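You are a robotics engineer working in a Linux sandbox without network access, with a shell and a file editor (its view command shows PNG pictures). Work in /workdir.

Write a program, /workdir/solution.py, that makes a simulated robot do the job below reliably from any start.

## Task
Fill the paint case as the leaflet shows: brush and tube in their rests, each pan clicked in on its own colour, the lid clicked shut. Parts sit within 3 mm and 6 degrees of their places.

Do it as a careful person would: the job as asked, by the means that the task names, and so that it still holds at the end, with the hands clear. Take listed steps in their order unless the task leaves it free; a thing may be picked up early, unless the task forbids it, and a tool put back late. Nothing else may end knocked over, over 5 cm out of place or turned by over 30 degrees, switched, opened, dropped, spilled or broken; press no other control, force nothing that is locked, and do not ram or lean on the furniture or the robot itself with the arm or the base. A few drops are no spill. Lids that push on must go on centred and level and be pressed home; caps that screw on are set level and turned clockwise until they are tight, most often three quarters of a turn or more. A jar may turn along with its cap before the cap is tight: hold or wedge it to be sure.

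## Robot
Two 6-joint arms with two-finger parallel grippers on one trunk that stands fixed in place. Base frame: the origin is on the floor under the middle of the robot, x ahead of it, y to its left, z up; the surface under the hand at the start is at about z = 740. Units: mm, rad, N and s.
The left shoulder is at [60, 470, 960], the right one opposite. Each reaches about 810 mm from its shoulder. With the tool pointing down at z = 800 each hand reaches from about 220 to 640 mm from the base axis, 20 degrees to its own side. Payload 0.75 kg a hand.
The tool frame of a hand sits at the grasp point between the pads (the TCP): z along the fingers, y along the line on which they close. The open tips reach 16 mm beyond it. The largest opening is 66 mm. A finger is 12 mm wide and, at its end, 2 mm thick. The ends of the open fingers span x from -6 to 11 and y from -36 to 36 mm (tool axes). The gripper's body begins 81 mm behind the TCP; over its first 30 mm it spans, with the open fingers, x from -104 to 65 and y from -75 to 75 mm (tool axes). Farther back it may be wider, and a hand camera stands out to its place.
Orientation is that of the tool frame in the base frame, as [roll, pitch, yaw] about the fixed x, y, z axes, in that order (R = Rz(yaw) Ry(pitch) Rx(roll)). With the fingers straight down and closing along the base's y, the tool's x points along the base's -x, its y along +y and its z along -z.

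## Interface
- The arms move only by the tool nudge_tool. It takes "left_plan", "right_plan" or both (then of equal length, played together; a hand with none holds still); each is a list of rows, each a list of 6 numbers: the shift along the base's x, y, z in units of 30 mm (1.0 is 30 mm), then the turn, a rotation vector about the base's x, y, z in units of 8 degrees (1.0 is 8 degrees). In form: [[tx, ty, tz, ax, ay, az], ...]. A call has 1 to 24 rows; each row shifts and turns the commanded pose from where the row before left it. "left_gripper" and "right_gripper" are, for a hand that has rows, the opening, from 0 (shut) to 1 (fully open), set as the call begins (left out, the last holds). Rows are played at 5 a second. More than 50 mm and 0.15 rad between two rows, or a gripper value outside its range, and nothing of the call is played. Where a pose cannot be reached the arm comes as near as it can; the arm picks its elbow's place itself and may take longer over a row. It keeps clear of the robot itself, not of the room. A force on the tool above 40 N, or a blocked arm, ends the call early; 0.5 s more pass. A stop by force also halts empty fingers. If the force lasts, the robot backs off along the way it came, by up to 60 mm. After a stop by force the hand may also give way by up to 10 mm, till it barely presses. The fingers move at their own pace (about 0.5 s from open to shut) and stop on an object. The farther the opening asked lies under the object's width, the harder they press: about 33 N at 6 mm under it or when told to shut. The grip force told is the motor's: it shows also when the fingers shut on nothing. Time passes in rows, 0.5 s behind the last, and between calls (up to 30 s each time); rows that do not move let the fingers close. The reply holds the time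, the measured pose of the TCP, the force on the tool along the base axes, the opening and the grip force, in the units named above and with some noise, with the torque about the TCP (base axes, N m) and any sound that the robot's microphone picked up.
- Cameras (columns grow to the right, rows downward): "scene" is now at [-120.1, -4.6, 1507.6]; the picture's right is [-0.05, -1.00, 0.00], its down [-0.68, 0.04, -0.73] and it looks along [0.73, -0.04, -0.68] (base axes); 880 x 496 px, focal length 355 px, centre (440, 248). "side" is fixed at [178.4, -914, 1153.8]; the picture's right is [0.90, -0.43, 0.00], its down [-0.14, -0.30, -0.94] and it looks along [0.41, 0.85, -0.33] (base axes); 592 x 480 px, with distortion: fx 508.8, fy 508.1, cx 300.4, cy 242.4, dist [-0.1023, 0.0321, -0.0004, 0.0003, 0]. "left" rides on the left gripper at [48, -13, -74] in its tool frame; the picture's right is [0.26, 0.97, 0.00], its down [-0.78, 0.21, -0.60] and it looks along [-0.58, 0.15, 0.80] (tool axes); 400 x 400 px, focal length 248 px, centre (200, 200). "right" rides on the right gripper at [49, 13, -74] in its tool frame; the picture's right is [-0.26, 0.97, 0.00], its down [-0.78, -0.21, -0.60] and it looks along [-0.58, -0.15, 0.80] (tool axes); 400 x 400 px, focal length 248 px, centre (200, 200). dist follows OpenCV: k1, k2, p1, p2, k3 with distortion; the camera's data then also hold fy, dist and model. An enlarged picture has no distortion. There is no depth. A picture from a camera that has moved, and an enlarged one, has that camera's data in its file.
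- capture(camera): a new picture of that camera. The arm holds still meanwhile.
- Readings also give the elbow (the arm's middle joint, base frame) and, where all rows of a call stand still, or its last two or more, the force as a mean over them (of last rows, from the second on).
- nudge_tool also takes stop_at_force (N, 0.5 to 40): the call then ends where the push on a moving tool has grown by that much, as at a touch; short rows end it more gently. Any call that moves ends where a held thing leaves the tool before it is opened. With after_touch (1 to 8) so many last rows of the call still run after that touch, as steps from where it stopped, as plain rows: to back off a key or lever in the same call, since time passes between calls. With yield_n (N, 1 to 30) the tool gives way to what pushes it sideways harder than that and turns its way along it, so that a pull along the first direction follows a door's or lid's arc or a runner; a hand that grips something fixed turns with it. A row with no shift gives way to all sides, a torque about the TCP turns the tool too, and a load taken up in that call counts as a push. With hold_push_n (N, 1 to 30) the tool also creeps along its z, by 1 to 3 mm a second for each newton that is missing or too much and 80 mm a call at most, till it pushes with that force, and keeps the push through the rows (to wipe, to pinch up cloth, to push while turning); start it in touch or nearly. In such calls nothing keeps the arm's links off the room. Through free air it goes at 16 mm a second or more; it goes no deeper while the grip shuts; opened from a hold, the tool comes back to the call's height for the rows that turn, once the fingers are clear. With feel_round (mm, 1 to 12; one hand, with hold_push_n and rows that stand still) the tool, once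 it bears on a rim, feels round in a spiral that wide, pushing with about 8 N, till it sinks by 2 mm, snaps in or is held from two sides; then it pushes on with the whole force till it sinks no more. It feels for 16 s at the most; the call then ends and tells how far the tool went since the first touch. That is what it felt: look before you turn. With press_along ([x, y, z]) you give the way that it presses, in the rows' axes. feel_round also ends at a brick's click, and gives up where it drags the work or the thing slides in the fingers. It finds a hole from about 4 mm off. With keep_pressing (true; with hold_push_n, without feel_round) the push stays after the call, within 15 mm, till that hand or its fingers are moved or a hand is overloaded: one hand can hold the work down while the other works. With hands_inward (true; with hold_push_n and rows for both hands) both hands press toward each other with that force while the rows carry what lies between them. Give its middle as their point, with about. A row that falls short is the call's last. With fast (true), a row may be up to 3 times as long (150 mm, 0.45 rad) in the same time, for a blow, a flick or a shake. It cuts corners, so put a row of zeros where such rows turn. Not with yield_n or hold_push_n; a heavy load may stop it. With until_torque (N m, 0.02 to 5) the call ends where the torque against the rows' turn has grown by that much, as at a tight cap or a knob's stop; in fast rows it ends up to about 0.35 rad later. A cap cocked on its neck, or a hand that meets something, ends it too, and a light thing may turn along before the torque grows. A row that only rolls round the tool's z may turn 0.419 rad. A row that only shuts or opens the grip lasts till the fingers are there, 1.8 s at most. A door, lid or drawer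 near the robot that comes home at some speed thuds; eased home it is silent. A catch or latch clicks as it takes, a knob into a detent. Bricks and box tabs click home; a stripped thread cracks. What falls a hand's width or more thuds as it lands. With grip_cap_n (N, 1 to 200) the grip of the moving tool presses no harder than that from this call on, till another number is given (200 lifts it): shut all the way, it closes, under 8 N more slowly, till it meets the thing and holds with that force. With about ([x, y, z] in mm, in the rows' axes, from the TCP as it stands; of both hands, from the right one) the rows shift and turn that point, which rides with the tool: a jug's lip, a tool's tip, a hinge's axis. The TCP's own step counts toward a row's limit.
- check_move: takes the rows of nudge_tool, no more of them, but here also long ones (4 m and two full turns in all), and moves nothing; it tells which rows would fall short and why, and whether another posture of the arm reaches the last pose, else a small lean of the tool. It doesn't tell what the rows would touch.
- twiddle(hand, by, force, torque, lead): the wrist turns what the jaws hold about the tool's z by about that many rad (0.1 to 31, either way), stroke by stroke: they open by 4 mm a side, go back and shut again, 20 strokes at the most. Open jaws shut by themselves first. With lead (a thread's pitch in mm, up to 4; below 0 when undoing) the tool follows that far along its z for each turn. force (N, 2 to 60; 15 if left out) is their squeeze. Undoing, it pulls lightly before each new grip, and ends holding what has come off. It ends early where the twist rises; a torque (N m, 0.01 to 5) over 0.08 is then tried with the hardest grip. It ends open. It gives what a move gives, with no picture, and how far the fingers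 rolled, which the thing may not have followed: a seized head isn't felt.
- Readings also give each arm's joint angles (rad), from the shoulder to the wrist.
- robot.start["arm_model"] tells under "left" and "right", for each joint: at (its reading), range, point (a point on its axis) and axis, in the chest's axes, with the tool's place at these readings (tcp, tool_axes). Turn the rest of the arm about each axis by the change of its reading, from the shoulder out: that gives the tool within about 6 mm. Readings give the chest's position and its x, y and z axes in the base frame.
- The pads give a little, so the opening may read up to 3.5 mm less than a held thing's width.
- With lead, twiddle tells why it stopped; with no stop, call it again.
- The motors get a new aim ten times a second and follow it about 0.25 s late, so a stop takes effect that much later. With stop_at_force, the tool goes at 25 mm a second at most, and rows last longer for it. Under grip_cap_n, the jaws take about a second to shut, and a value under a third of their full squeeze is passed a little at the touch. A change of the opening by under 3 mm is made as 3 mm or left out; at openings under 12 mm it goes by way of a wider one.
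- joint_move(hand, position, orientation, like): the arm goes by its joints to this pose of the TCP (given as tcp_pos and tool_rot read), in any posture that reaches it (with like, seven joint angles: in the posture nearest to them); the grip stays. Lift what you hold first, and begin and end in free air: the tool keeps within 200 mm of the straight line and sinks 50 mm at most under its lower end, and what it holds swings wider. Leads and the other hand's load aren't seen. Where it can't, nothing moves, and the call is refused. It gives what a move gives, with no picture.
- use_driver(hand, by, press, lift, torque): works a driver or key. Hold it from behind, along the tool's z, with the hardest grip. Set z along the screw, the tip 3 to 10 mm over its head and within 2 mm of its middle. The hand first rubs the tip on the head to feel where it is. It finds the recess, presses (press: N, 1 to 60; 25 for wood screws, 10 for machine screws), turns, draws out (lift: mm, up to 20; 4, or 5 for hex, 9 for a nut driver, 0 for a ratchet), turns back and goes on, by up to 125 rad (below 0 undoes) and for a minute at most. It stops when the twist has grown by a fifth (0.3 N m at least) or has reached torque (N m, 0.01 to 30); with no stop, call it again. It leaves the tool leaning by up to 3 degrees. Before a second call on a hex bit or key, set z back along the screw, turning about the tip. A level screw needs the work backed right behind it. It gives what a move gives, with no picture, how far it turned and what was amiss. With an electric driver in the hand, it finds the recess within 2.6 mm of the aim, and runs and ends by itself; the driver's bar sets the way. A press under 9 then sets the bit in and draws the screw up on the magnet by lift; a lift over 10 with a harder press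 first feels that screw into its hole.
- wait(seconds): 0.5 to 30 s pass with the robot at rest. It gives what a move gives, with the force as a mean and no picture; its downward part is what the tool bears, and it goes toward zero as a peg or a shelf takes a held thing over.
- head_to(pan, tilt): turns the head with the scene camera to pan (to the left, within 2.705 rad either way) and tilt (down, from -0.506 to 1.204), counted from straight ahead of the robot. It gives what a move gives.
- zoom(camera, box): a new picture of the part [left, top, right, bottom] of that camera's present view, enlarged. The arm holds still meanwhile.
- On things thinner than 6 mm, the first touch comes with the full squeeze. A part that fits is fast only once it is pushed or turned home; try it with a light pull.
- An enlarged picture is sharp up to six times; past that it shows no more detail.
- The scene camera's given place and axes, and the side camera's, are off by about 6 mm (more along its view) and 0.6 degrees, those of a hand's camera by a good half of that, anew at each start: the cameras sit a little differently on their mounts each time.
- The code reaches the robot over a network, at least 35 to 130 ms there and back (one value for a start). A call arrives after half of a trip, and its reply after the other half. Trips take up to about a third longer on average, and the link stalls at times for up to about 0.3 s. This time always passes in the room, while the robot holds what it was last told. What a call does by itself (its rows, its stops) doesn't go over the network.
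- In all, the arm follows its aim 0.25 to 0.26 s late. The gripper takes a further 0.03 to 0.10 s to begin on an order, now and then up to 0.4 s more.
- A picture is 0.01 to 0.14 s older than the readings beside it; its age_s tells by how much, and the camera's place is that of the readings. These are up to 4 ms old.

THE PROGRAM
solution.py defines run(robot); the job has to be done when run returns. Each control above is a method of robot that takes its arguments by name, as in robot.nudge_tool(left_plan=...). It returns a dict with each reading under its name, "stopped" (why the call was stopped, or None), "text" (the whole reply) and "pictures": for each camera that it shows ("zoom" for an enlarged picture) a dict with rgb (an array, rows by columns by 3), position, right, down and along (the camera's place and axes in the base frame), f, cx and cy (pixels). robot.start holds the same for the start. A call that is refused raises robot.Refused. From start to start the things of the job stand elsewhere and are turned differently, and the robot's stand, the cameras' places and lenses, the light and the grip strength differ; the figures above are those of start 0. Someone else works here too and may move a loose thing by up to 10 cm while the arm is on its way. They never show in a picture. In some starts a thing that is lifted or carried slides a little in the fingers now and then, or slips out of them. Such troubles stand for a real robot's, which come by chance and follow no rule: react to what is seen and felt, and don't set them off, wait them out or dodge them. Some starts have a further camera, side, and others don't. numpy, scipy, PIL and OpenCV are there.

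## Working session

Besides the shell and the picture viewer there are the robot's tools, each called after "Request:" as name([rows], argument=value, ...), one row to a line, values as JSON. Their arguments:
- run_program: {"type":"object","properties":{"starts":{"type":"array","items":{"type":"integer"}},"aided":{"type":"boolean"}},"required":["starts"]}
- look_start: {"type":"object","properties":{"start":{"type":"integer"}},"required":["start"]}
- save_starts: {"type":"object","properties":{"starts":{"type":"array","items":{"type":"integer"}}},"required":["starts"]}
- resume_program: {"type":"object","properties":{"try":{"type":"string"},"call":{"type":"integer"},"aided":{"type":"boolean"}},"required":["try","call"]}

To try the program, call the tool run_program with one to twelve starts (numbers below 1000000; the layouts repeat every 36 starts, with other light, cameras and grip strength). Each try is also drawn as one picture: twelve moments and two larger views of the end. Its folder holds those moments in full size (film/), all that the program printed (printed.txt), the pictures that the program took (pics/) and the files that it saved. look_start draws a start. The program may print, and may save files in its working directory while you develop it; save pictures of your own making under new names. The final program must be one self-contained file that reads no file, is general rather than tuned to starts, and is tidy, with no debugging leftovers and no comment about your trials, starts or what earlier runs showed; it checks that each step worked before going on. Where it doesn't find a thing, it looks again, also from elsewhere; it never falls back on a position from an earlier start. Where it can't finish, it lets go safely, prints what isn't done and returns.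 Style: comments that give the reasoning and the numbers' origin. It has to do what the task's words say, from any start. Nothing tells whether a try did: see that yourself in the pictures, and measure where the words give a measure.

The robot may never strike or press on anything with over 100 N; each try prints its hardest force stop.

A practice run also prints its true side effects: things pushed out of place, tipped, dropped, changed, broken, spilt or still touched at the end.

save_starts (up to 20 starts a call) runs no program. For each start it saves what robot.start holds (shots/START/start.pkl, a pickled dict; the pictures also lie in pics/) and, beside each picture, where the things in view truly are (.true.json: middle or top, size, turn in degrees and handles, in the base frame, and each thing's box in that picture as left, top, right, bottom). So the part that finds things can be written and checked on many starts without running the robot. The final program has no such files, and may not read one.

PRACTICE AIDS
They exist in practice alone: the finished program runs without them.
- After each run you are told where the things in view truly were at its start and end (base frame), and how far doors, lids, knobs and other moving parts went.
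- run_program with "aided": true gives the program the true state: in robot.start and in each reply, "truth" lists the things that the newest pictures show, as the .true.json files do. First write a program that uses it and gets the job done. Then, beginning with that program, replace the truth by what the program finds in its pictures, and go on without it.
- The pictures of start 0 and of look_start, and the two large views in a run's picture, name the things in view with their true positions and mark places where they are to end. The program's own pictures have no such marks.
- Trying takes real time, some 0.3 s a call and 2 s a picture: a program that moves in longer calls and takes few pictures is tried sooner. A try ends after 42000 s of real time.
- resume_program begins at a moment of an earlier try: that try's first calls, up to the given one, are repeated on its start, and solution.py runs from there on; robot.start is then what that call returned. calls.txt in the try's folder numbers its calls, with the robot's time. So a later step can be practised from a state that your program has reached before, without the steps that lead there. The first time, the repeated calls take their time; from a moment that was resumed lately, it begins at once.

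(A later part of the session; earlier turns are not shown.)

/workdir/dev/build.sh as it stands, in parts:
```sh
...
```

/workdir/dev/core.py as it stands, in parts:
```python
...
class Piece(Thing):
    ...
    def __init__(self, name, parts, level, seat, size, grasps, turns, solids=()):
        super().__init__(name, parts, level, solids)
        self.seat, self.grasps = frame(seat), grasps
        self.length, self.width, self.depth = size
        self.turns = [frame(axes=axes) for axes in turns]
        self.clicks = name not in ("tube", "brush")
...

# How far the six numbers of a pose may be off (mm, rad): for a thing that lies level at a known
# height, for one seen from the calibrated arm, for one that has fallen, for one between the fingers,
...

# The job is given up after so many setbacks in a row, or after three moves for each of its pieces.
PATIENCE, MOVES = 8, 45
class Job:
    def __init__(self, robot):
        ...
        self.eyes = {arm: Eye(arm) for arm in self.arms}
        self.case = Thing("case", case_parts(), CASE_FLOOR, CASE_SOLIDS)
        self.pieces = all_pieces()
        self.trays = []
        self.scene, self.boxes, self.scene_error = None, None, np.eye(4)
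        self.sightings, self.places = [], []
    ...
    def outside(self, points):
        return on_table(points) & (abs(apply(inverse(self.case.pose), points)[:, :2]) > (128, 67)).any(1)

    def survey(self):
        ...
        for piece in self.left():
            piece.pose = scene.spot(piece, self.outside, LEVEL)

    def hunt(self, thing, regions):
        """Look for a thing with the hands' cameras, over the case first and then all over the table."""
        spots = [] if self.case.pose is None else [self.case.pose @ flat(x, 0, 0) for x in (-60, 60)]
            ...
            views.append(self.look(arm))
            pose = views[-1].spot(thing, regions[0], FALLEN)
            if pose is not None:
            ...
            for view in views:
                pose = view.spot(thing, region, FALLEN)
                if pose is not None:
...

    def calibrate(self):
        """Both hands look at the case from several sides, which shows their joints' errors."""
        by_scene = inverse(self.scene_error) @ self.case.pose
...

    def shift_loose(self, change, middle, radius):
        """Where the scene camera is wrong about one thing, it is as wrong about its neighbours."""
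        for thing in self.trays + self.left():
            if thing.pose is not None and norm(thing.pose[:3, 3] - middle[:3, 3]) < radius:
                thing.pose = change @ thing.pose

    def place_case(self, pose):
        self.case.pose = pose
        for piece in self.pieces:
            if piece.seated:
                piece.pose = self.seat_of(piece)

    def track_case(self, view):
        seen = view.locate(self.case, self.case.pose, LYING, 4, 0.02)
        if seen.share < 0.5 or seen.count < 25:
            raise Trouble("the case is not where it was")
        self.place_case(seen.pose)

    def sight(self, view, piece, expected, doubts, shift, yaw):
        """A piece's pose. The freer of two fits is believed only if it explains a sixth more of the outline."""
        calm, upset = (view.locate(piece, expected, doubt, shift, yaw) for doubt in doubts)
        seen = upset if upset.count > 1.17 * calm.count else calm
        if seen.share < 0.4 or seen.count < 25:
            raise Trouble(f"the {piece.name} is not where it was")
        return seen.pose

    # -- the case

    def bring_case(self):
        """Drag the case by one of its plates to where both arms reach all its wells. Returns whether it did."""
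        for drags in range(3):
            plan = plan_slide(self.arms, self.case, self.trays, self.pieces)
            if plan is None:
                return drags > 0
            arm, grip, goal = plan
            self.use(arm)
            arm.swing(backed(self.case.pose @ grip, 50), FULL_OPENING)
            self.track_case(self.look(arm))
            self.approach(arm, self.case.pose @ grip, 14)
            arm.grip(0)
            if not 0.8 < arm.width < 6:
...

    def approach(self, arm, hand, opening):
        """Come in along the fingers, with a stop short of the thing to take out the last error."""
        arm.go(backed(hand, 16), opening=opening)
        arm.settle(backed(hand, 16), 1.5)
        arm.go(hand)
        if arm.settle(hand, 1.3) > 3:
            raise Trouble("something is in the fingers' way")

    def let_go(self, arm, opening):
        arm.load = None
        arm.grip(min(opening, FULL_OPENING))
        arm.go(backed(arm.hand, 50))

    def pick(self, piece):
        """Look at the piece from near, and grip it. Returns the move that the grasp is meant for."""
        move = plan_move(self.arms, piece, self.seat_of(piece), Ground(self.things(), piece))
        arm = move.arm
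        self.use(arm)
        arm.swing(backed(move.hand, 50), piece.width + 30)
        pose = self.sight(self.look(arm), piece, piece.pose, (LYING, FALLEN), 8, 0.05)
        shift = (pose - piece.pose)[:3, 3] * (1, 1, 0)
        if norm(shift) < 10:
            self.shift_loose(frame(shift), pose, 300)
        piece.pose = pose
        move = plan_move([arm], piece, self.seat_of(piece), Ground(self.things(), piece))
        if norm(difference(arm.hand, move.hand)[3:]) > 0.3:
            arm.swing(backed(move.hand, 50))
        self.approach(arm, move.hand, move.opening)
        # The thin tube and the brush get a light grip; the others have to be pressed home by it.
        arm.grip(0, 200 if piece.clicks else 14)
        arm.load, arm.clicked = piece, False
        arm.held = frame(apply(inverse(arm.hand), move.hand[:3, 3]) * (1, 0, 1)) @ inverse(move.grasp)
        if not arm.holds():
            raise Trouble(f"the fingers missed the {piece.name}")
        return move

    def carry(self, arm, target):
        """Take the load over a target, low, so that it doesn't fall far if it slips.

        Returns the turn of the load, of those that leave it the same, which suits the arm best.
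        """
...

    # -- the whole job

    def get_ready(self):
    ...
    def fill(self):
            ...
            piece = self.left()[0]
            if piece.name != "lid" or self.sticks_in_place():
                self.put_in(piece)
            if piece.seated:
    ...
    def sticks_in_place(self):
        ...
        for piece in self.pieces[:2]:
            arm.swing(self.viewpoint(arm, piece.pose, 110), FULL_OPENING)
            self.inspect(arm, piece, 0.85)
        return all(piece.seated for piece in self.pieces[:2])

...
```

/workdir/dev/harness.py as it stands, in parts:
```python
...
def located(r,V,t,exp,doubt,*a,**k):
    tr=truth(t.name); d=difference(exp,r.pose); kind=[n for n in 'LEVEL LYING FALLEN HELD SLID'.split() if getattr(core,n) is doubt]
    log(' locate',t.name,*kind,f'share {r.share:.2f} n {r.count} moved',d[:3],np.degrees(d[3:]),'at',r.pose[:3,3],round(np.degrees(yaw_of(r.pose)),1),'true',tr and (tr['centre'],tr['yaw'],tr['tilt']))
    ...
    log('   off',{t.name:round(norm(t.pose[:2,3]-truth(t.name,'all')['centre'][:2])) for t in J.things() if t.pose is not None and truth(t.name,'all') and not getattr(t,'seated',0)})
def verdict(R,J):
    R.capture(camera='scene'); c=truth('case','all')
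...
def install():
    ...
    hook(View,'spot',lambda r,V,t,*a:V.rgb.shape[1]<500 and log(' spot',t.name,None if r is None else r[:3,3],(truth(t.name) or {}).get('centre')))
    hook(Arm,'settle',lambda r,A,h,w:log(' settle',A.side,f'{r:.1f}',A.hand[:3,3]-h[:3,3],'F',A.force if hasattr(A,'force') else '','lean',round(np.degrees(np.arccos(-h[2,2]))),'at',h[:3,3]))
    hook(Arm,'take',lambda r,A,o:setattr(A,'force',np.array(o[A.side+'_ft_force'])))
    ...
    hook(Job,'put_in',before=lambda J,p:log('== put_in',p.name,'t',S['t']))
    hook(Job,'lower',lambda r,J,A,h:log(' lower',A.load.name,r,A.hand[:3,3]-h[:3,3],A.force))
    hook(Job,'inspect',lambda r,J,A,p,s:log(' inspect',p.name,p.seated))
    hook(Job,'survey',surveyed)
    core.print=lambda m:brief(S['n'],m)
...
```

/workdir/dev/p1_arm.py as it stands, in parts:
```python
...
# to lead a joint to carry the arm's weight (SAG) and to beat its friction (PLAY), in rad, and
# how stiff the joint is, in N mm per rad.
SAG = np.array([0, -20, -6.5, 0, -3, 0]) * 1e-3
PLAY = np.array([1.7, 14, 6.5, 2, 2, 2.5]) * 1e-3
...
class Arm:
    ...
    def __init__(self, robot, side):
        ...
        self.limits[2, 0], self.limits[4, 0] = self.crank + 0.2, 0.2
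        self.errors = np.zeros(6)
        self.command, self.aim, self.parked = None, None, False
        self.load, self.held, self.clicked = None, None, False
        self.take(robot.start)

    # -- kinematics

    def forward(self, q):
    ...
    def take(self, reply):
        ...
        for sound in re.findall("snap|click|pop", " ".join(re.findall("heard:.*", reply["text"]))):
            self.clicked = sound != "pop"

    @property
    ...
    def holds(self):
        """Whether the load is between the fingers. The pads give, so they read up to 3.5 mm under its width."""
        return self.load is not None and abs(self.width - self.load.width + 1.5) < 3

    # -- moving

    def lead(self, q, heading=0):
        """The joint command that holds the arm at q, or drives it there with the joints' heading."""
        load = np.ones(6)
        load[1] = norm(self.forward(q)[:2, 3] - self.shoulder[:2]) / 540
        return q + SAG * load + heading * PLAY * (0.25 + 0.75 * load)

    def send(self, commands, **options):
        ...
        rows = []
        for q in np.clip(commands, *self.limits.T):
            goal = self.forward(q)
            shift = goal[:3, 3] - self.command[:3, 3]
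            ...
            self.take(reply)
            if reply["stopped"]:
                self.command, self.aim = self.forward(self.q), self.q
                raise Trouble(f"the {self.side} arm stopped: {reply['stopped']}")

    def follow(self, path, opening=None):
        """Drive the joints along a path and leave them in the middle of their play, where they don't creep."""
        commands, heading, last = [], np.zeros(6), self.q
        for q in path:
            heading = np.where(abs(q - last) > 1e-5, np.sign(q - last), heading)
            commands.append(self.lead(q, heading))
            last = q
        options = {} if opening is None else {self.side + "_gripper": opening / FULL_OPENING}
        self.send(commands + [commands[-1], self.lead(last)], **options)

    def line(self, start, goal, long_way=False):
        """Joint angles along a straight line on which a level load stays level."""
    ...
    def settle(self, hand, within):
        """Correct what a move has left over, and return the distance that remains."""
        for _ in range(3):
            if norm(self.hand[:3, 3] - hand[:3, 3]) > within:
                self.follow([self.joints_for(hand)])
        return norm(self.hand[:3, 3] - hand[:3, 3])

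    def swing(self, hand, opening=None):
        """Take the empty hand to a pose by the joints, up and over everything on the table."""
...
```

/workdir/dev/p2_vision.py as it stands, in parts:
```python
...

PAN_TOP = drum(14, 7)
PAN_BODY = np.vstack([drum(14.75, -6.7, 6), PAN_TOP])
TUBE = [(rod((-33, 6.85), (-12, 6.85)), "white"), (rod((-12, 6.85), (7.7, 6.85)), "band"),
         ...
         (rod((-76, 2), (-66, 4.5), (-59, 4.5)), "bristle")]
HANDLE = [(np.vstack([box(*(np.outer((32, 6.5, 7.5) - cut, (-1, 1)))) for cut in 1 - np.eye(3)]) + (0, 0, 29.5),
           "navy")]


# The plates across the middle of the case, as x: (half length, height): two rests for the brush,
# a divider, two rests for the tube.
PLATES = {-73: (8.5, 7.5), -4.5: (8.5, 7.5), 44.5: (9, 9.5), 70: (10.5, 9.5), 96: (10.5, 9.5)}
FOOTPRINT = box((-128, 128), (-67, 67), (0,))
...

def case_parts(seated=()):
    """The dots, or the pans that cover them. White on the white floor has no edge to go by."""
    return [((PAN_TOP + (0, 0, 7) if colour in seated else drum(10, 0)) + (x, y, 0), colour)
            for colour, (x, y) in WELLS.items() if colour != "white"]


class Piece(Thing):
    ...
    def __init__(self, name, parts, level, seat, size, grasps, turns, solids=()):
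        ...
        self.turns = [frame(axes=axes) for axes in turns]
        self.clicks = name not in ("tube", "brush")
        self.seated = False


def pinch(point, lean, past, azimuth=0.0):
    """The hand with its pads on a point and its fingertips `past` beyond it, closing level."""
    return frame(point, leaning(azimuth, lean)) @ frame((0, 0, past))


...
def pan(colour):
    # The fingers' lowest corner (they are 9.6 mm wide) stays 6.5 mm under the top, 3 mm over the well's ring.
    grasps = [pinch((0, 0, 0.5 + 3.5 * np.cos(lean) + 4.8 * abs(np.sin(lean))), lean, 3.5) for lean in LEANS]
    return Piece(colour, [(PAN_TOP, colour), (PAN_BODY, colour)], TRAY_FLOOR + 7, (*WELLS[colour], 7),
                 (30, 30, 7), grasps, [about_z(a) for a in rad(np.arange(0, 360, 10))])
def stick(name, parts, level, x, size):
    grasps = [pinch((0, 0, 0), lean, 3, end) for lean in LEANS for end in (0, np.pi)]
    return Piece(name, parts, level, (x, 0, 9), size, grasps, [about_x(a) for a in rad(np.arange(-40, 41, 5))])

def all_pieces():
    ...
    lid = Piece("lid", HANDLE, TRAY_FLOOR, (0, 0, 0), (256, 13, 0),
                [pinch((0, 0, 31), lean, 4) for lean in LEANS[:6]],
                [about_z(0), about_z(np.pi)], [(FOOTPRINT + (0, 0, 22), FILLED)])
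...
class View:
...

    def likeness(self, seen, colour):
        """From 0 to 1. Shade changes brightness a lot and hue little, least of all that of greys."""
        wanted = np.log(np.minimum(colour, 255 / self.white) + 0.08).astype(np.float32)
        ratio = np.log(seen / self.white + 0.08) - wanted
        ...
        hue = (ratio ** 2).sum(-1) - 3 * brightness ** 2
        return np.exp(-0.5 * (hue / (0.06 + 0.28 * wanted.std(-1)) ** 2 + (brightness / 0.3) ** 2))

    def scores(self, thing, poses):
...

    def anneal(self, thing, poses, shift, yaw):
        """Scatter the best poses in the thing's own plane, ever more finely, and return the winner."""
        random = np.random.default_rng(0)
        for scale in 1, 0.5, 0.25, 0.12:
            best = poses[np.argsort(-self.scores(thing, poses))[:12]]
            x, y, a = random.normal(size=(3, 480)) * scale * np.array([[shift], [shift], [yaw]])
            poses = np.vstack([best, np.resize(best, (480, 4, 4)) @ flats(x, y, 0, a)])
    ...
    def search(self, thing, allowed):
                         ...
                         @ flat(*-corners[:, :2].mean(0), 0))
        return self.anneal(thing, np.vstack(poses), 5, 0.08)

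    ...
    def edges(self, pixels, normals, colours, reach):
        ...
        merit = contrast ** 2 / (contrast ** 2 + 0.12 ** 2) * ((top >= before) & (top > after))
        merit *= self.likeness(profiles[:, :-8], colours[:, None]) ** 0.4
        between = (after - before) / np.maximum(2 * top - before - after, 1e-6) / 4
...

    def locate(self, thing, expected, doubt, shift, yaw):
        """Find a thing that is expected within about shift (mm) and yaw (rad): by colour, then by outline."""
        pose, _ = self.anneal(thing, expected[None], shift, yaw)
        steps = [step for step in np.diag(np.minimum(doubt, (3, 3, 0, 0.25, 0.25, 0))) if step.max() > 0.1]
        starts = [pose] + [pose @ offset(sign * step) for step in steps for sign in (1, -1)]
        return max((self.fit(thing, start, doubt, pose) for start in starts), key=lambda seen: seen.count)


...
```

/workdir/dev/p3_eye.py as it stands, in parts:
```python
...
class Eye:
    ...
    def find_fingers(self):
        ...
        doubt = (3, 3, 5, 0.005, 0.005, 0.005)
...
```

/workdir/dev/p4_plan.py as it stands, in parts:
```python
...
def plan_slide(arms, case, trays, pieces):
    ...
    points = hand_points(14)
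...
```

```bash
cd /workdir && rm -rf dev_v2 && mkdir dev_v2 && cp dev/p[0-9]_*.py dev/harness.py dev_v2/ && python3 - <<'E'
import re
def sub(f,a,b):
    s=open(f).read(); assert s.count(a)==1,(f,a,s.count(a)); open(f,'w').write(s.replace(a,b))
f='dev/p1_arm.py'
sub(f,'''# how stiff the joint is, in N mm per rad.
''','''# how stiff the joint is, in N mm per rad. Sag and play vary, so each arm goes on learning its own.
''')
sub(f,'''        self.errors = np.zeros(6)
        self.command, self.aim, self.parked = None, None, False
        self.load, self.held, self.clicked = None, None, False
''','''        self.errors = np.zeros(6)
        self.softness = np.c_[SAG, PLAY]
        self.doubts = np.array([np.diag(np.square([0.003, 0.4 * play])) for play in PLAY])
        self.command, self.aim, self.parked = None, None, False
        # The piece that the hand works on, and its pose in the hand while it is gripped.
        self.piece, self.held = None, None
''')
sub(f,'''            self.clicked = sound != "pop"
''','''            if self.piece is not None and self.piece.clicks:
                self.piece.seated = sound != "pop"
''')
sub(f,'''        """Whether the load is between the fingers. The pads give, so they read up to 3.5 mm under its width."""
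        return self.load is not None and abs(self.width - self.load.width + 1.5) < 3
''','''        """Whether the piece is between the fingers. The pads give, so they read up to 3.5 mm under its width."""
        return self.held is not None and abs(self.width - self.piece.width + 1.5) < 3
''')
sub(f,'''    def lead(self, q, heading=0):
        """The joint command that holds the arm at q, or drives it there with the joints' heading."""
        load = np.ones(6)
        load[1] = norm(self.forward(q)[:2, 3] - self.shoulder[:2]) / 540
        return q + SAG * load + heading * PLAY * (0.25 + 0.75 * load)
''','''    def burdens(self, q, heading):
        """How much of its sag and of its play each joint shows. The shoulder's grow with the reach."""
        load = np.ones(6)
        load[1] = norm(self.forward(q)[:2, 3] - self.shoulder[:2]) / 540
        return np.c_[load, heading * (0.25 + 0.75 * load)]

    def lead(self, q, heading=0):
        """The joint command that holds the arm at q, or drives it there with the joints' heading."""
        return q + (self.burdens(q, heading) * self.softness).sum(1)

    def learn(self, goal, runs):
        """A Kalman filter for each joint's sag and play, fed with how far it has stopped from its goal.

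        runs is how far each joint has gone since it last turned round; a short run tells nothing.
        The readings come in steps of 1.5 mrad, and a miss of many steps is more likely a touch.
        """
        for joint, burden in enumerate(self.burdens(goal, np.sign(runs))):
            if abs(runs[joint]) > 0.004:
                doubt = self.doubts[joint] + np.eye(2) * 0.0003 ** 2
                gain = doubt @ burden / (burden @ doubt @ burden + 0.002 ** 2)
                self.softness[joint] += gain * np.clip(goal[joint] - self.q[joint], -0.006, 0.006)
                self.doubts[joint] = doubt - np.outer(gain, burden @ doubt)
''')
sub(f,'''        for q in np.clip(commands, *self.limits.T):
''','''        for q in np.clip(np.unwrap([self.aim, *commands], axis=0)[1:], *self.limits.T):
''')
sub(f,'''            if reply["stopped"]:
                self.command, self.aim = self.forward(self.q), self.q
                raise Trouble(f"the {self.side} arm stopped: {reply['stopped']}")
''','''            if reply["stopped"] or "out of reach" in reply["text"]:
                self.command, self.aim = self.forward(self.q), self.q
                raise Trouble(f"the {self.side} arm stopped: {reply['stopped'] or 'out of reach'}")
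''')
sub(f,'''        commands, heading, last = [], np.zeros(6), self.q
        for q in path:
            heading = np.where(abs(q - last) > 1e-5, np.sign(q - last), heading)
            commands.append(self.lead(q, heading))
            last = q
''','''        commands, runs, last = [], np.zeros(6), self.q
        for q in path:
            step = np.where(abs(q - last) > 1e-5, q - last, 0)
            runs = step + runs * (step * runs >= 0)
            commands.append(self.lead(q, np.sign(runs)))
            last = q
''')
sub(f,'''        self.send(commands + [commands[-1], self.lead(last)], **options)
''','''        self.send(commands + [commands[-1], self.lead(last)], **options)
        self.learn(last, runs)
''')
sub(f,'''        """Correct what a move has left over, and return the distance that remains."""
''','''        """Correct what a move has left over, and return the shift that remains."""
''')
sub(f,'''        return norm(self.hand[:3, 3] - hand[:3, 3])

    def swing''','''        return self.hand[:3, 3] - hand[:3, 3]

    def swing''')

f='dev/p2_vision.py'
sub(f,'''HANDLE = [(np.vstack([box(*(np.outer((32, 6.5, 7.5) - cut, (-1, 1)))) for cut in 1 - np.eye(3)]) + (0, 0, 29.5),
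           "navy")]
''','''# The lid is clear, all but the rounded bar on top of its handle.
HANDLE = [(np.vstack([box((-x, x), (-y, y), (34.8 - z, 34.8 + z)) for x, y, z in
                      ((31.2, 4.6, 0.8), (29, 6.8, 0.8), (29.8, 5.4, 2.1), (30.6, 6.2, 1))]), "navy")]
''')
sub(f,'''def case_parts(seated=()):
    """The dots, or the pans that cover them. White on the white floor has no edge to go by."""
    return [((PAN_TOP + (0, 0, 7) if colour in seated else drum(10, 0)) + (x, y, 0), colour)
            for colour, (x, y) in WELLS.items() if colour != "white"]
''','''class Case(Thing):
    def __init__(self, pieces):
        self.name, self.level, self.solids, self.pose = "case", CASE_FLOOR, CASE_SOLIDS, None
        self.pans = [piece for piece in pieces if piece.name in WELLS]

    @property
    def parts(self):
        """The dots, or the pans that cover them. White on the white floor has no edge to go by."""
        return [(apply(pan.seat, PAN_TOP if pan.seated else DOT), pan.name) for pan in self.pans if pan.name != "white"]

    def covers(self, points):
        return (abs(apply(inverse(self.pose), points)[..., :2]) < FOOTPRINT[-1, :2]).all(-1)
''')
sub(f,'''PAN_TOP = drum(14, 7)
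''','''PAN_TOP, DOT = drum(14, 7), drum(10, -7)
''')
sub(f,'''        self.clicks = name not in ("tube", "brush")
''','''        self.clicks, self.long = name not in ("tube", "brush"), name not in WELLS
''')
sub(f,'''def pinch(point, lean, past, azimuth=0.0):
    """The hand with its pads on a point and its fingertips `past` beyond it, closing level."""
    return frame(point, leaning(azimuth, lean)) @ frame((0, 0, past))
''','''def pinch(point, lean, depth, azimuth=0.0):
    """The hand with its pads on a point, closing level, and the lowest corner of its fingers
    (they end 9.6 mm wide) so much deeper."""
    return frame(point, leaning(azimuth, lean)) @ frame((0, 0, (depth - 4.8 * abs(np.sin(lean))) / np.cos(lean)))
''')
sub(f,'''    # The fingers' lowest corner (they are 9.6 mm wide) stays 6.5 mm under the top, 3 mm over the well's ring.
    grasps = [pinch((0, 0, 0.5 + 3.5 * np.cos(lean) + 4.8 * abs(np.sin(lean))), lean, 3.5) for lean in LEANS]
''','''    # The fingers reach 6.5 mm under the top, which leaves them 3 mm over the well's ring.
    grasps = [pinch((0, 0, 5), lean, 4.5) for lean in LEANS]
''')
sub(f,'''    grasps = [pinch((0, 0, 0), lean, 3, end) for lean in LEANS for end in (0, np.pi)]
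''','''    # Well past the axis, or the round body would be squeezed out downward.
    grasps = [pinch((0, 0, 0), lean, 5, end) for lean in LEANS for end in (0, np.pi)]
''')
sub(f,'''[pinch((0, 0, 31), lean, 4) for lean in LEANS[:6]]''','''[pinch((0, 0, 31), lean, 4.5) for lean in LEANS[:6]]''')
sub(f,'''    def likeness(self, seen, colour):
        """From 0 to 1. Shade changes brightness a lot and hue little, least of all that of greys."""
''','''    def likeness(self, seen, colour, shade=0.0):
        """From 0 to 1. Light changes brightness a lot and hue little, least of all that of greys.

        With shade, a strong colour may also be much darker, as it is under the gripper.
        """
''')
sub(f,'''        return np.exp(-0.5 * (hue / (0.06 + 0.28 * wanted.std(-1)) ** 2 + (brightness / 0.3) ** 2))
''','''        strength = wanted.std(-1)
        brightness /= 0.3 + shade * strength * (brightness < 0)
        return np.exp(-0.5 * (hue / (0.06 + 0.28 * strength) ** 2 + brightness ** 2))
''')
sub(f,'''colours[:, None]) ** 0.4''','''colours[:, None], shade=1.5) ** 0.4''')
sub(f,'''    def anneal(self, thing, poses, shift, yaw):
        """Scatter the best poses in the thing's own plane, ever more finely, and return the winner."""
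''','''    def anneal(self, thing, poses, scatter):
        """Scatter the best poses in the thing's own plane (x, y, yaw), ever more finely, and return the winner."""
''')
sub(f,'''random.normal(size=(3, 480)) * scale * np.array([[shift], [shift], [yaw]])''','''(random.normal(size=(480, 3)) * scale * scatter).T''')
sub(f,'''self.anneal(thing, np.vstack(poses), 5, 0.08)''','''self.anneal(thing, np.vstack(poses), (5, 5, 0.08))''')
sub(f,'''    def locate(self, thing, expected, doubt, shift, yaw):
        """Find a thing that is expected within about shift (mm) and yaw (rad): by colour, then by outline."""
        pose, _ = self.anneal(thing, expected[None], shift, yaw)
        steps = [step for step in np.diag(np.minimum(doubt, (3, 3, 0, 0.25, 0.25, 0))) if step.max() > 0.1]
        starts = [pose] + [pose @ offset(sign * step) for step in steps for sign in (1, -1)]
        return max((self.fit(thing, start, doubt, pose) for start in starts), key=lambda seen: seen.count)
''','''    def locate(self, thing, expected, doubt):
        """Find a thing near where it is expected: by colour, then by outline from a few places round that."""
        pose, _ = self.anneal(thing, expected[None], np.take(doubt, (0, 1, 5)))
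        steps = [step for step in np.diag(np.minimum(doubt, (3, 3, 0, 0.2, 0.2, 0))) if step.max() > 0.1]
        starts = [pose] + [pose @ offset(sign * step) for step in steps for sign in (1, -1)]
        return max((self.fit(thing, start, doubt, expected) for start in starts), key=lambda seen: seen.count)
''')

f='dev/p3_eye.py'
sub(f,'''box((-5, 0, 5), (-4, 0, 4), (0,))''','''box(range(-8, 9, 4), range(-8, 9, 4), (-6, 0, 6))''')
f='dev/p4_plan.py'
sub(f,'''pinch((plate, 0, 4 + 4.8 * abs(np.sin(lean))), lean, 2, side)''','''pinch((plate, 0, 6), lean, 4, side)''')
E
```

```text
(no output)
```

```bash
cd /workdir && python3 - <<'E'
def sub(f,a,b):
    s=open(f).read(); assert s.count(a)==1,(f,a,s.count(a)); open(f,'w').write(s.replace(a,b))
def between(f,a,b,new):
    s=open(f).read(); i=s.index(a); j=s.index(b,i); open(f,'w').write(s[:i]+new+s[j:])
f='dev/p2_vision.py'
sub(f,'pinch((0, 0, 5), lean, 4.5)','pinch((0, 0, 7), lean, 6.5)')
sub(f,'''        self.seat, self.grasps = frame(seat), grasps
''','''        self.seat, self.grasps = frame(seat), grasps
        self.body = np.vstack([corners for corners, _ in parts])
''')
f='dev/p5_job.py'
between(f,'# How far the six numbers','# The job is given up','''# How far the six numbers of a pose may be off (mm, rad), for a thing that:
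LEVEL = (10, 10, 0.1, 0.001, 0.001, 0.2)  # lies at a known height under the scene camera
LYING = (8, 8, 1.5, 0.004, 0.004, 0.05)  # has only been seen by the scene camera
KNOWN = (4, 4, 1.2, 0.004, 0.004, 0.03)  # has been seen or put there by a hand
ENDWISE = (0.7, 4, 1.5, 0.004, 0.004, 0.02)  # has just been measured along its length
FALLEN = (8, 8, 6, 0.15, 0.15, 0.1)  # may lie on top of something
HELD = (1.2, 0.4, 0.8, 0.005, 0.005, 0.005)  # is between the fingers
SLID = (4, 0.4, 3, 0.005, 0.005, 0.005)  # has slid between them

''')
sub(f,'''        self.case = Thing("case", case_parts(), CASE_FLOOR, CASE_SOLIDS)
        self.pieces = all_pieces()
''','''        self.pieces = all_pieces()
        self.case = Case(self.pieces)
''')
sub(f,'''        return on_table(points) & (abs(apply(inverse(self.case.pose), points)[:, :2]) > (128, 67)).any(1)
''','''        return on_table(points) & ~self.case.covers(points)

    def in_case(self, piece):
        return piece.pose is not None and self.case.covers(piece.pose[:3, 3])
''')
sub(f,'''            piece.pose = scene.spot(piece, self.outside, LEVEL)
''','''            pose = scene.spot(piece, self.outside, LEVEL)
            if pose is not None or not self.in_case(piece):
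                piece.pose = pose
''')
sub(f,'regions[0], FALLEN)','regions[0], LYING)')
sub(f,'region, FALLEN)','region, LYING)')
sub(f,'''    def calibrate(self):
''','''    def broadside(self, arm, pose):
        """A view from above that has a long piece across the picture, with both its ends in sight."""
        spin = wrap(2 * (arm.bearing(pose[:3, 3]) - yaw_of(pose)) + np.pi) / 2
        arm.swing(self.viewpoint(arm, pose, 90, spin=np.degrees(spin)), FULL_OPENING)
        return self.look(arm)

    def calibrate(self):
''')
between(f,'    def shift_loose(','    # -- the case\n','''    def shift_loose(self, change, middle, radius):
        """Where the scene camera is wrong about one thing, it is as wrong about its neighbours."""
        for thing in self.trays + self.left():
            if thing.pose is not None and not self.in_case(thing) and norm((thing.pose - middle)[:3, 3]) < radius:
                thing.pose = change @ thing.pose

    def place_case(self, pose):
        """What lies in the case moves with it."""
        for piece in self.pieces:
            if piece.seated:
                piece.pose = pose @ piece.seat
            elif self.in_case(piece):
                piece.pose = pose @ inverse(self.case.pose) @ piece.pose
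        self.case.pose = pose

    def track_case(self, view):
        seen = view.locate(self.case, self.case.pose, KNOWN)
        if seen.share < 0.5 or seen.count < 25:
            raise Trouble("the case is not where it was")
        self.place_case(seen.pose)

    def sight(self, view, piece, expected, doubt, upset):
        """A piece's pose, or None. The freer fit is believed only if it explains much more of the outline."""
        seen = view.locate(piece, expected, doubt)
        if seen.share < 0.6:
            freer = view.locate(piece, expected, upset)
            seen = freer if freer.share > seen.share + 0.2 else seen
        return seen.pose if seen.share > 0.4 and seen.count >= 25 else None

    def observe(self, view, piece, doubt):
        """Measure where a piece lies, and bring its surroundings into line with that."""
        pose = self.sight(view, piece, piece.pose, doubt, FALLEN)
        if pose is None:
            raise Trouble(f"the {piece.name} is not where it was")
        shift = (pose - piece.pose)[:3, 3] * (1, 1, 0)
        if self.in_case(piece):
            view.hide(apply(pose, piece.body))
            self.track_case(view)
        elif norm(shift) < 10:
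            self.shift_loose(frame(shift), pose, 300)
        piece.pose = pose

''')
between(f,'    def approach(','    # -- the whole job\n','''    def approach(self, arm, hand, opening):
        """Come in along the fingers, with a stop short of the thing to take out the last error."""
        arm.go(backed(hand, 16), opening=opening)
        arm.settle(backed(hand, 16), 1.5)
        arm.go(hand)
        miss = arm.settle(hand, 1.3)
        if miss[2] > 3 or norm(miss) > 5:
            raise Trouble("something is in the fingers' way")

    def let_go(self, arm, opening):
        arm.held = None
        arm.grip(min(opening, FULL_OPENING))
        arm.go(backed(arm.hand, 50))

    def plan(self, arms, piece):
        return plan_move(arms, piece, self.seat_of(piece), Ground(self.things(), piece))

    def pick(self, piece):
        """Look at the piece from near, and grip it. Returns the move that the grasp is meant for."""
        move = self.plan(self.arms, piece)
        arm = move.arm
        self.use(arm)
        if piece.long:
            self.observe(self.broadside(arm, piece.pose), piece, LYING)
            move = self.plan([arm], piece)
        arm.swing(backed(move.hand, 50), piece.width + 30)
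        self.observe(self.look(arm), piece, ENDWISE if piece.long else LYING)
        move = self.plan([arm], piece)
        if norm(difference(arm.hand, move.hand)[3:]) > 0.3:
            arm.swing(backed(move.hand, 50))
        self.approach(arm, move.hand, move.opening)
        # The thin tube and the brush get a light grip.
        arm.grip(0, 200 if piece.clicks else 14)
        arm.piece = piece
        arm.held = frame(apply(inverse(arm.hand), move.hand[:3, 3]) * (1, 0, 1)) @ inverse(move.grasp)
        if not arm.holds():
            raise Trouble(f"the fingers missed the {piece.name}")
        return move

    def carry(self, arm, target):
        """Take the piece over a target, low, so that it doesn't fall far if it slips.

        Returns the target in that turn, of those that leave the piece the same, which suits the arm best.
        """
        piece, here = arm.piece, arm.hand @ arm.held
        ground = Ground(self.things(), piece)
        height = max(ground.highest(here, target, piece.length + 30), CASE_FLOOR + 14) + 12 + piece.depth
        up = raised(arm.hand, height - here[2, 3])
        for _, hand in ranked(arm, piece, target, inverse(arm.held), ground, piece.width + LOOSE, 0.03):
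            for long_way in False, True:
                path = arm.line(up, raised(hand, height - target[2, 3]), long_way)
                if arm.room(path) > -0.02:
                    arm.follow(np.vstack([arm.line(arm.hand, up), path]))
                    if not arm.holds():
                        raise Trouble(f"the {piece.name} has slipped out")
                    return hand @ arm.held
        raise Trouble(f"there is no way to carry the {piece.name}")

    def set_down(self, arm, target):
        piece = arm.piece
        arm.go(raised(self.carry(arm, target) @ inverse(arm.held), 1))
        piece.pose, piece.level = target, target[2, 3]
        self.let_go(arm, piece.width + LOOSE)

    def aim(self, arm):
        """Bring the piece over its seat, where one picture shows both. Returns the hand pose that seats it."""
        piece, seat = arm.piece, self.seat_of(arm.piece)
        same = inverse(seat) @ self.carry(arm, seat)
        view = self.look(arm)
        # A long piece is seen end on here, which tells less than the look before the grip did.
        if not piece.long:
            # The dot under the pan has its colour, and would pass for a part of it.
            view.hide(apply(seat, drum(12, -7)))
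            pose = self.sight(view, piece, arm.hand @ arm.held, HELD, SLID)
            if pose is not None:
                arm.held = inverse(arm.hand) @ pose
        view.hide(apply(arm.hand @ arm.held, piece.body))
        self.track_case(view)
        return self.seat_of(piece) @ same @ inverse(arm.held)

    def lower(self, arm, hand):
        """Set the piece lightly into its seat. Returns whether it went in.

        Before its click a piece waits up to 2 mm over its seat; on the rim it is 4.5 mm over it.
        """
        arm.go(raised(hand, 9))
        arm.settle(raised(hand, 9), 0.9)
        arm.go(raised(hand, 2))
        for force in (3, 7) if arm.piece.clicks else (2,):
            arm.press(hand, force)
        height = arm.hand[2, 3] - hand[2, 3]
        arm.follow([arm.q])
        return height < 3.3 or arm.piece.seated

    def inspect(self, arm, piece):
        """How far a piece lies from its seat, as a share of the 3 mm and 6 degrees that are allowed."""
        self.observe(self.broadside(arm, piece.pose) if piece.long else self.look(arm), piece, KNOWN)
        miss = difference(self.seat_of(piece), piece.pose)
        return max(norm(miss[:2]) / 3, norm(miss[4:]) / rad(6) if piece.long else 0)

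    def push(self, arm, piece, axes):
        """Press a piece home with the shut fingertips; in a grip it would slide before it clicks."""
        top = raised(self.seat_of(piece), piece.body[:, 2].max())[:3, 3]
        # Leaning fingers touch with their lower corner.
        hand = frame(top, axes) @ frame((4.8 * np.tanh(axes[2, 0] / 0.1), 0, 0))
        arm.swing(raised(hand, 10), 0)
        arm.settle(raised(hand, 10), 2)
        arm.go(raised(hand, 2))
        # In small steps, so as to stop at the click. A push fit takes up to about 25 N.
        for force in range(8, 33, 3):
            if not piece.seated:
                arm.press(hand, force)
        arm.go(raised(arm.hand, 25))

    def put_in(self, piece):
        """Move a piece into the case, or to a place from which it can go there.

        A piece that ends up askew, or doesn't click, stays unseated and is picked up again.
        """
        if piece.pose is None or self.setbacks > 1:
            piece.pose = self.hunt(piece, [self.outside, on_table])
        move = self.pick(piece)
        arm = move.arm
        if not np.allclose(move.target, self.seat_of(piece)):
            return self.set_down(arm, move.target)
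        any(self.lower(arm, self.aim(arm)) for _ in range(3))
        axes = arm.hand[:3, :3]
        piece.pose = raised(self.seat_of(piece), 1.5 * piece.clicks)
        self.let_go(arm, piece.width + LOOSE)
        if not piece.clicks:
            piece.seated = self.inspect(arm, piece) < 0.55
        elif not piece.seated and self.inspect(arm, piece) < (0.6 if piece.long else 0.9):
            self.push(arm, piece, axes)

    def empty_hands(self):
        """Lay a loose piece back where it came from, let go of anything else, and draw back."""
        for arm in self.arms:
            try:
                if arm.holds() and not arm.piece.seated:
                    arm.go(raised(arm.hand, 20))
                    arm.jump(arm.lead(arm.q))
                    self.set_down(arm, arm.piece.pose)
                elif arm.command is not None and not arm.parked:
                    self.let_go(arm, arm.width + LOOSE)
            finally:
                arm.held = None

''')
sub(f,'''            if piece.name != "lid" or self.sticks_in_place():
''','''            if piece.name != "lid" or self.in_case(piece) or self.sticks_in_place():
''')
sub(f,'''            arm.swing(self.viewpoint(arm, piece.pose, 110), FULL_OPENING)
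            self.inspect(arm, piece, 0.85)
''','''            piece.seated = self.inspect(arm, piece) < 0.7
''')
f='dev/harness.py'
sub(f,"'LEVEL LYING FALLEN HELD SLID'","'LEVEL LYING KNOWN ENDWISE FALLEN HELD SLID'")
sub(f,"f'{r:.1f}',A.hand","f'{norm(r):.1f}',A.hand")
sub(f,"A.load.name","A.piece.name")
sub(f,"""    hook(Job,'inspect',lambda r,J,A,p,s:log(' inspect',p.name,p.seated))
""","""    hook(Job,'inspect',lambda r,J,A,p:log(' inspect',p.name,f'{r:.2f}','miss',difference(J.seat_of(p),p.pose)[:3],'true',true_miss(p)))
    hook(Job,'push',lambda r,J,A,p,a:log(' push',p.name,p.seated))
    hook(Arm,'learn',before=lambda A,g,runs:print(S['n'],A.side,*np.r_[g,runs,A.q,A.softness.ravel()].round(5),file=SOFT,flush=True))
""")
sub(f,"def verdict(R,J):","""SOFT=open('soft.txt','w')
def true_miss(p):
    c,t=truth('case','all'),truth(p.name,'all')
    if c and t: return apply(inverse(flat(*c['centre'][:2],746,rad(c['yaw']))@p.seat),np.array(t['centre'],float))-(0,0,19*(p.name=='lid')),t['tilt']
def verdict(R,J):""")
E
sh dev/build.sh && python3 -m pyflakes dev/core.py 2>&1 | head; cat dev/t28.py; cat dev/t21.py | head -30
```

```text
python3.13: No module named pyflakes
import sys,time,json,glob; sys.path.insert(0,'/workdir/dev')
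from core import *
import pickle
np.set_printoptions(precision=1,suppress=True,linewidth=160)
class Fake:
    def __init__(s,st): s.start=st
NAMES={'tube':'paint tube','brush':'short brush','lid':'case lid','case':'paint case'}
def world(s):
    st=pickle.load(open(f'/workdir/shots/{s}/start.pkl','rb')); tr={}
    for f in glob.glob(f'/workdir/shots/{s}/**/*.true.json',recursive=True):
        d=json.load(open(f)); d=d if isinstance(d,list) else [v for v in d.values() if isinstance(v,list)][0]
        tr.update({t['name']:t for t in d})
    arms=[Arm(Fake(st),h) for h in('left','right')]; P=all_pieces(); case=Thing('case',case_parts(),CASE_FLOOR,CASE_SOLIDS)
    for t in P+[case]:
        k=tr.get(NAMES.get(t.name,t.name+' paint pan'))
        if k: t.pose=flat(*k['centre'][:2],t.level if t.name in('lid','case') else k['centre'][2],rad(k['yaw']))
    N={p.name:p for p in P}; trays=[]
    if N['brush'].pose is not None: trays.append(Thing('tray',[],solids=TRAY_SOLIDS+TRAY_RESTS,pose=N['brush'].pose@flat(0,0,-10,np.pi/2)@flat(-105,-47.5,0)))
    p=st['pictures']['scene']; V=View(p['rgb'],p['f'],(p['cx'],p['cy']),camera_pose(p)); g=np.stack(np.meshgrid(np.arange(240,700,10),np.arange(-450,450,10),[740]),-1)[:,:,0]
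    g=V.at(V.project(g)).reshape(-1,3); V.white=np.nanmedian(g[g.max(1)>100],axis=0)
    if N['grey'].pose is not None and N['blue'].pose is not None:
        a,b=N['grey'].pose[:3,3],N['blue'].pose[:3,3]; trays.append(Thing('tray',[],solids=TRAY_SOLIDS,pose=flat(*(a+b)[:2]/2,744,np.arctan2(*(a-b)[1::-1]))@flat(0,-91,0)))
    return arms,P,case,trays
if __name__=='__main__':
  ims=[]
  for s in map(int,sys.argv[1:]):
    arms,P,case,trays=world(s); miss=[p.name for p in P if p.pose is None]; P=[p for p in P if p.pose is not None]
    loads=[(arms[p.name in('blue','orange','brown','grey','lid')],p) for p in P]; t0=time.time(); out=[f"{awkwardness(case.pose[None],loads)[0]:.0f}"]; c0=case.pose
    for k in range(4):
        r=plan_slide(arms,case,trays,P)
        if r is None: break
        arm,grip,goal=r; out.append(f"{arm.side[0]}{grip[0,3]:.0f}/{np.degrees(np.arccos(-grip[2,2])):.0f}>({goal[0,3]:.0f},{goal[1,3]:.0f},{np.degrees(yaw_of(goal)):.0f},d{np.degrees(wrap(yaw_of(goal)-yaw_of(case.pose))):.0f})={awkwardness(goal[None],loads)[0]:.1f}"); case.pose=goal
    t1=time.time(); o=[]
    im=np.clip((Ground(P+trays+[case]).heights-735)*8,0,255).astype(np.uint8); cv2.drawContours(im,[cv2.convexHull((apply(c0,FOOTPRINT)[:,1::-1]-[-700,100]).astype(np.int32))],0,255,2); ims.append(cv2.resize(im[700:50:-1,1300:100:-1],None,fx=.25,fy=.25,interpolation=cv2.INTER_AREA))
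    for arm,p in loads:
        try: m=plan_move(arms,p,case.pose@p.seat,Ground(P+trays+[case],p))
        except Trouble: o.append(p.name+' NONE'); continue
        stop=not np.allclose(m.target,case.pose@p.seat)
        if m.strain>9 or stop: o.append(f"{p.name} {m.strain:.0f}/{np.degrees(np.arccos(-m.hand[2,2])):.0f}"+" STOP"*stop+f" open {m.opening}")
        p.pose=case.pose@p.seat
    print(s,*out,miss or '',f'{t1-t0:.1f}s {time.time()-t1:.1f}s',*o,flush=True)
  while len(ims)%6: ims.append(ims[0]*0)
  cv2.imwrite('/workdir/pics/a.png',np.vstack([np.hstack(ims[i:i+6]) for i in range(0,len(ims),6)]))
import sys,time; sys.path.insert(0,'/workdir/dev')
from core import *
import pickle
np.set_printoptions(precision=2,suppress=True,linewidth=160)
def things():
    T={c+' paint pan':Thing(c,[(PAN_TOP,c),(PAN_BODY,c)],751) for c in WELLS}
    T['paint tube']=Thing('tube',TUBE,752.5); T['short brush']=Thing('brush',BRUSH,754); T['case lid']=Thing('lid',HANDLE,744); T['paint case']=Thing('case',case_parts(),745)
    return T
def draw(im,V,t,pose,col=(255,0,255)):
    for c,_ in t.parts: cv2.polylines(im,[(cv2.convexHull(V.project(apply(pose,c)).astype(np.float32))*16-8).astype(np.int32)],True,col,1,cv2.LINE_AA,4)
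def scene(log):
    V=mosaic([p for t,_,_,p in log if t=='tile'])
    g=np.stack(np.meshgrid(np.arange(240,700,10),np.arange(-450,450,10),[740]),-1)[:,:,0]
    V.white=np.nanmedian(V.at(V.project(g)),axis=(0,1)); return V
if __name__=='__main__':
  for s in (1,2,7,9,13,20,28,33):
    log,st,tr=pickle.load(open(f'runs/017_start{s}/log.pkl','rb')); V=scene(log); t0=time.time(); out=[]
    for n,t in things().items():
        P,sc=V.search(t,lambda p:(p[:,0]>230)&(p[:,0]<725)&(abs(p[:,1])<600))
        S=V.fit(t,P,[10,10,.1,.001,.001,.2]); e=S.pose[:2,3]-tr[n]['centre'][:2]
        out.append(f"{t.name} {sc:.2f} {S.share:.2f} ({e[0]:.0f},{e[1]:.0f})"+('' if 'pan' in n else f" {np.degrees(wrap(yaw_of(S.pose)-rad(tr[n]['yaw']))):.0f}"))
    print(s,V.white,round(time.time()-t0,1),' | '.join(out))
```

```bash
cd /workdir && sed -i "s/case=Thing('case',case_parts(),CASE_FLOOR,CASE_SOLIDS)/case=Case(P)/" dev/t28.py && sed -i "s/T\['paint case'\]=Thing('case',case_parts(),745)/T['paint case']=Case(all_pieces())/" dev/t21.py && (timeout 560 python3 dev/t21.py | sed -E 's/.*(tube.*)/\1/' &  timeout 560 python3 dev/t28.py $(seq 0 35) | cut -c1-200 > /tmp/t28.txt; wait); grep -c . /tmp/t28.txt; grep "NONE\|STOP\|tube\|brush" /tmp/t28.txt | sed -E 's/ [lr]-?[0-9]+\/[^ ]*//g'
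```

```text
tube 0.65 0.61 (13,-4) -0 | brush 0.82 0.73 (16,-3) 1 | lid 0.84 0.54 (2,-3) -3 | case 0.71 0.99 (13,-4) 0
tube 0.79 0.84 (6,8) -1 | brush 0.84 0.78 (8,9) 0 | lid 0.82 0.65 (8,11) -2 | case 0.76 0.99 (7,9) -0
tube 0.68 0.73 (-10,0) -0 | brush 0.79 0.82 (-9,-1) -0 | lid 0.87 0.81 (-26,6) 180 | case 0.70 0.98 (-11,2) -0
tube 0.68 0.70 (1,-9) 0 | brush 0.84 0.84 (3,-9) 0 | lid 0.81 0.68 (4,-12) -0 | case 0.74 0.99 (3,-9) 0
tube 0.65 0.78 (28,10) 1 | brush 0.81 0.89 (26,12) 1 | lid 0.84 0.89 (25,3) -180 | case 0.62 0.95 (24,6) -0
tube 0.76 0.81 (-4,2) -0 | brush 0.80 0.84 (-3,2) 1 | lid 0.86 0.74 (-0,6) 1 | case 0.70 1.00 (-2,4) -0
tube 0.69 0.81 (-2,-4) 1 | brush 0.78 0.87 (-4,-5) 1 | lid 0.87 0.79 (3,-8) 1 | case 0.74 1.00 (-2,-5) -0
tube 0.64 0.64 (-10,-15) -1 | brush 0.81 0.85 (-7,-15) 0 | lid 0.84 0.47 (-16,-5) -9 | case 0.68 0.99 (-10,-10) -1
36
2 220  0.5s 2.2s tube 13/25 open 25
4 70  0.2s 4.0s tube 26/8 open 21
6 360  0.4s 2.3s tube 12/29 open 25
8 151  0.2s 2.2s tube 13/8 open 21
9 226  0.2s 2.3s tube 14/20 open 21
11 170  0.2s 2.2s tube 12/8 open 25
13 242  0.2s 2.1s tube 10/18 open 25
16 115  0.2s 3.9s tube 43/13 open 21
20 241  0.5s 3.3s tube 20/15 STOP open 25
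22 162  0.5s 2.2s tube 12/29 open 25
23 254  0.2s 2.0s tube 10/25 open 25
26 116  0.2s 2.3s tube 13/0 open 25
28 225  0.2s 3.8s tube 22/29 open 21
30 191  0.3s 3.9s tube 26/9 open 21
33 298  0.3s 3.6s tube 53/40 open 21 brush 16/30 open 17
```

```bash
cd /workdir && cat > dev/t36.py <<'E'
import sys; sys.path.insert(0,'/workdir/dev')
from t21 import *
ims=[]
for s in (1,2,7,9,13,20,28,33):
    log,st,tr=pickle.load(open(f'runs/017_start{s}/log.pkl','rb')); V=scene(log); t=things()['case lid']
    P,sc=V.search(t,on_table); S=V.fit(t,P,LEVEL); m=V.project(apply(S.pose,np.array([0,0,30.]))).astype(int); z=4
    W=View(V.rgb,V.f*z,(V.centre-m+(50,35))*z,V.pose); im=cv2.resize(V.rgb[m[1]-35:m[1]+35,m[0]-50:m[0]+50,::-1].astype(np.uint8),None,fx=z,fy=z,interpolation=cv2.INTER_CUBIC); draw(im,W,t,S.pose); ims.append(im)
cv2.imwrite('pics/a.png',np.vstack([np.hstack(ims[:4]),np.hstack(ims[4:])]))
E
python3 dev/t36.py
```

```text
(no output)
```

View /workdir/pics/a.png

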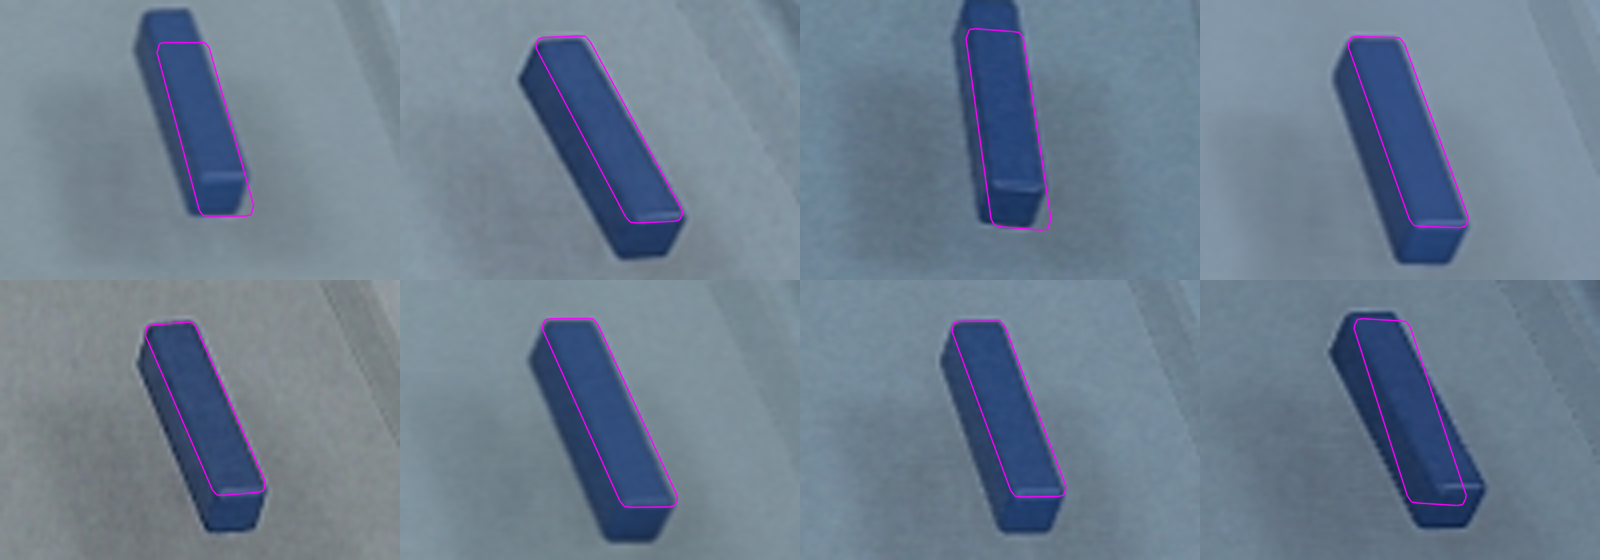

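```bash
cd /workdir && python3 - <<'E'
def between(f,a,b,new):
    s=open(f).read(); i=s.index(a); j=s.index(b,i); open(f,'w').write(s[:i]+new+s[j:])
between('dev/p2_vision.py','# The lid is clear, all','\n\n# The plates across','''# The lid is clear, all but its handle. That one's sides look pale at a glancing angle; then its
# rounded top gives the outline.
HANDLE_TOP = np.vstack([box((-x, x), (-y, y), (z,)) for x, y, z in
                        ((31.2, 4.6, 34.8), (29, 6.8, 34.8), (30.6, 6.2, 35.5), (29.8, 5.4, 36.9))])
HANDLE = [(HANDLE_TOP, "navy"), (np.vstack([HANDLE_TOP, HANDLE_TOP[:12] - (0, 0, 12.3)]), "navy")]
''')
E
sh dev/build.sh; sed -i 's/(10,10,3,.004,.004,.1),3,.02)/(5,5,3,.004,.004,.05))/; s/    print(s,n,difference(exp,r.pose)\[:3\].round(1))/    print(s,n,difference(exp,r.pose)[:3].round(1),r.pose[2,3].round(1),round(r.share,2))/' dev/t34.py; python3 dev/t34.py; timeout 560 python3 dev/t21.py | sed -E 's/.*(lid.*)/\1/'; cp dev/sol_job.py solution.py
```

```text
20 540 [-4.   5.8 -0.3] 743.7 0.99
20 546 [ 0.1 -0.2  2. ] 777.1 0.86
2 673 [-3.8  1.6  0.4] 744.4 1.0
2 682 [ 0.5 -0.1  0.8] 775.7 0.87
13 516 [ 1.9  1.2 -0.7] 743.3 1.0
13 525 [ 1.  -0.6 -0.1] 774.8 0.75
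lid 0.84 0.85 (15,-3) -180 | case 0.71 0.99 (13,-4) 0
lid 0.80 0.91 (7,11) -180 | case 0.76 0.99 (7,9) -0
lid 0.89 0.98 (-15,4) -180 | case 0.70 0.98 (-11,2) -0
lid 0.79 0.89 (4,-11) -180 | case 0.74 0.99 (3,-9) 0
lid 0.83 0.95 (26,2) 1 | case 0.62 0.95 (24,6) -0
lid 0.81 0.97 (-1,6) -180 | case 0.70 1.00 (-2,4) -0
lid 0.84 0.97 (2,-8) -179 | case 0.74 1.00 (-2,-5) -0
lid 0.82 0.95 (-13,-8) 179 | case 0.68 0.99 (-10,-10) -1
```

```bash
cd /workdir && python3 - <<'E'
def sub(f,a,b):
    s=open(f).read(); assert s.count(a)==1,(f,a,s.count(a)); open(f,'w').write(s.replace(a,b))
sub('dev/p5_job.py','''        # A long piece is seen end on here, which tells less than the look before the grip did.
        if not piece.long:
            # The dot under the pan has its colour, and would pass for a part of it.
            view.hide(apply(seat, drum(12, -7)))
''','''        if piece.name in WELLS:
            # The dot under the pan has its colour, and would pass for a part of it.
            view.hide(apply(seat, drum(12, -7)))
        # The tube and the brush are seen end on here, which tells less than the look before the grip did.
        if piece.clicks:
''')
E
sh dev/build.sh
```

```text
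(no output)
```

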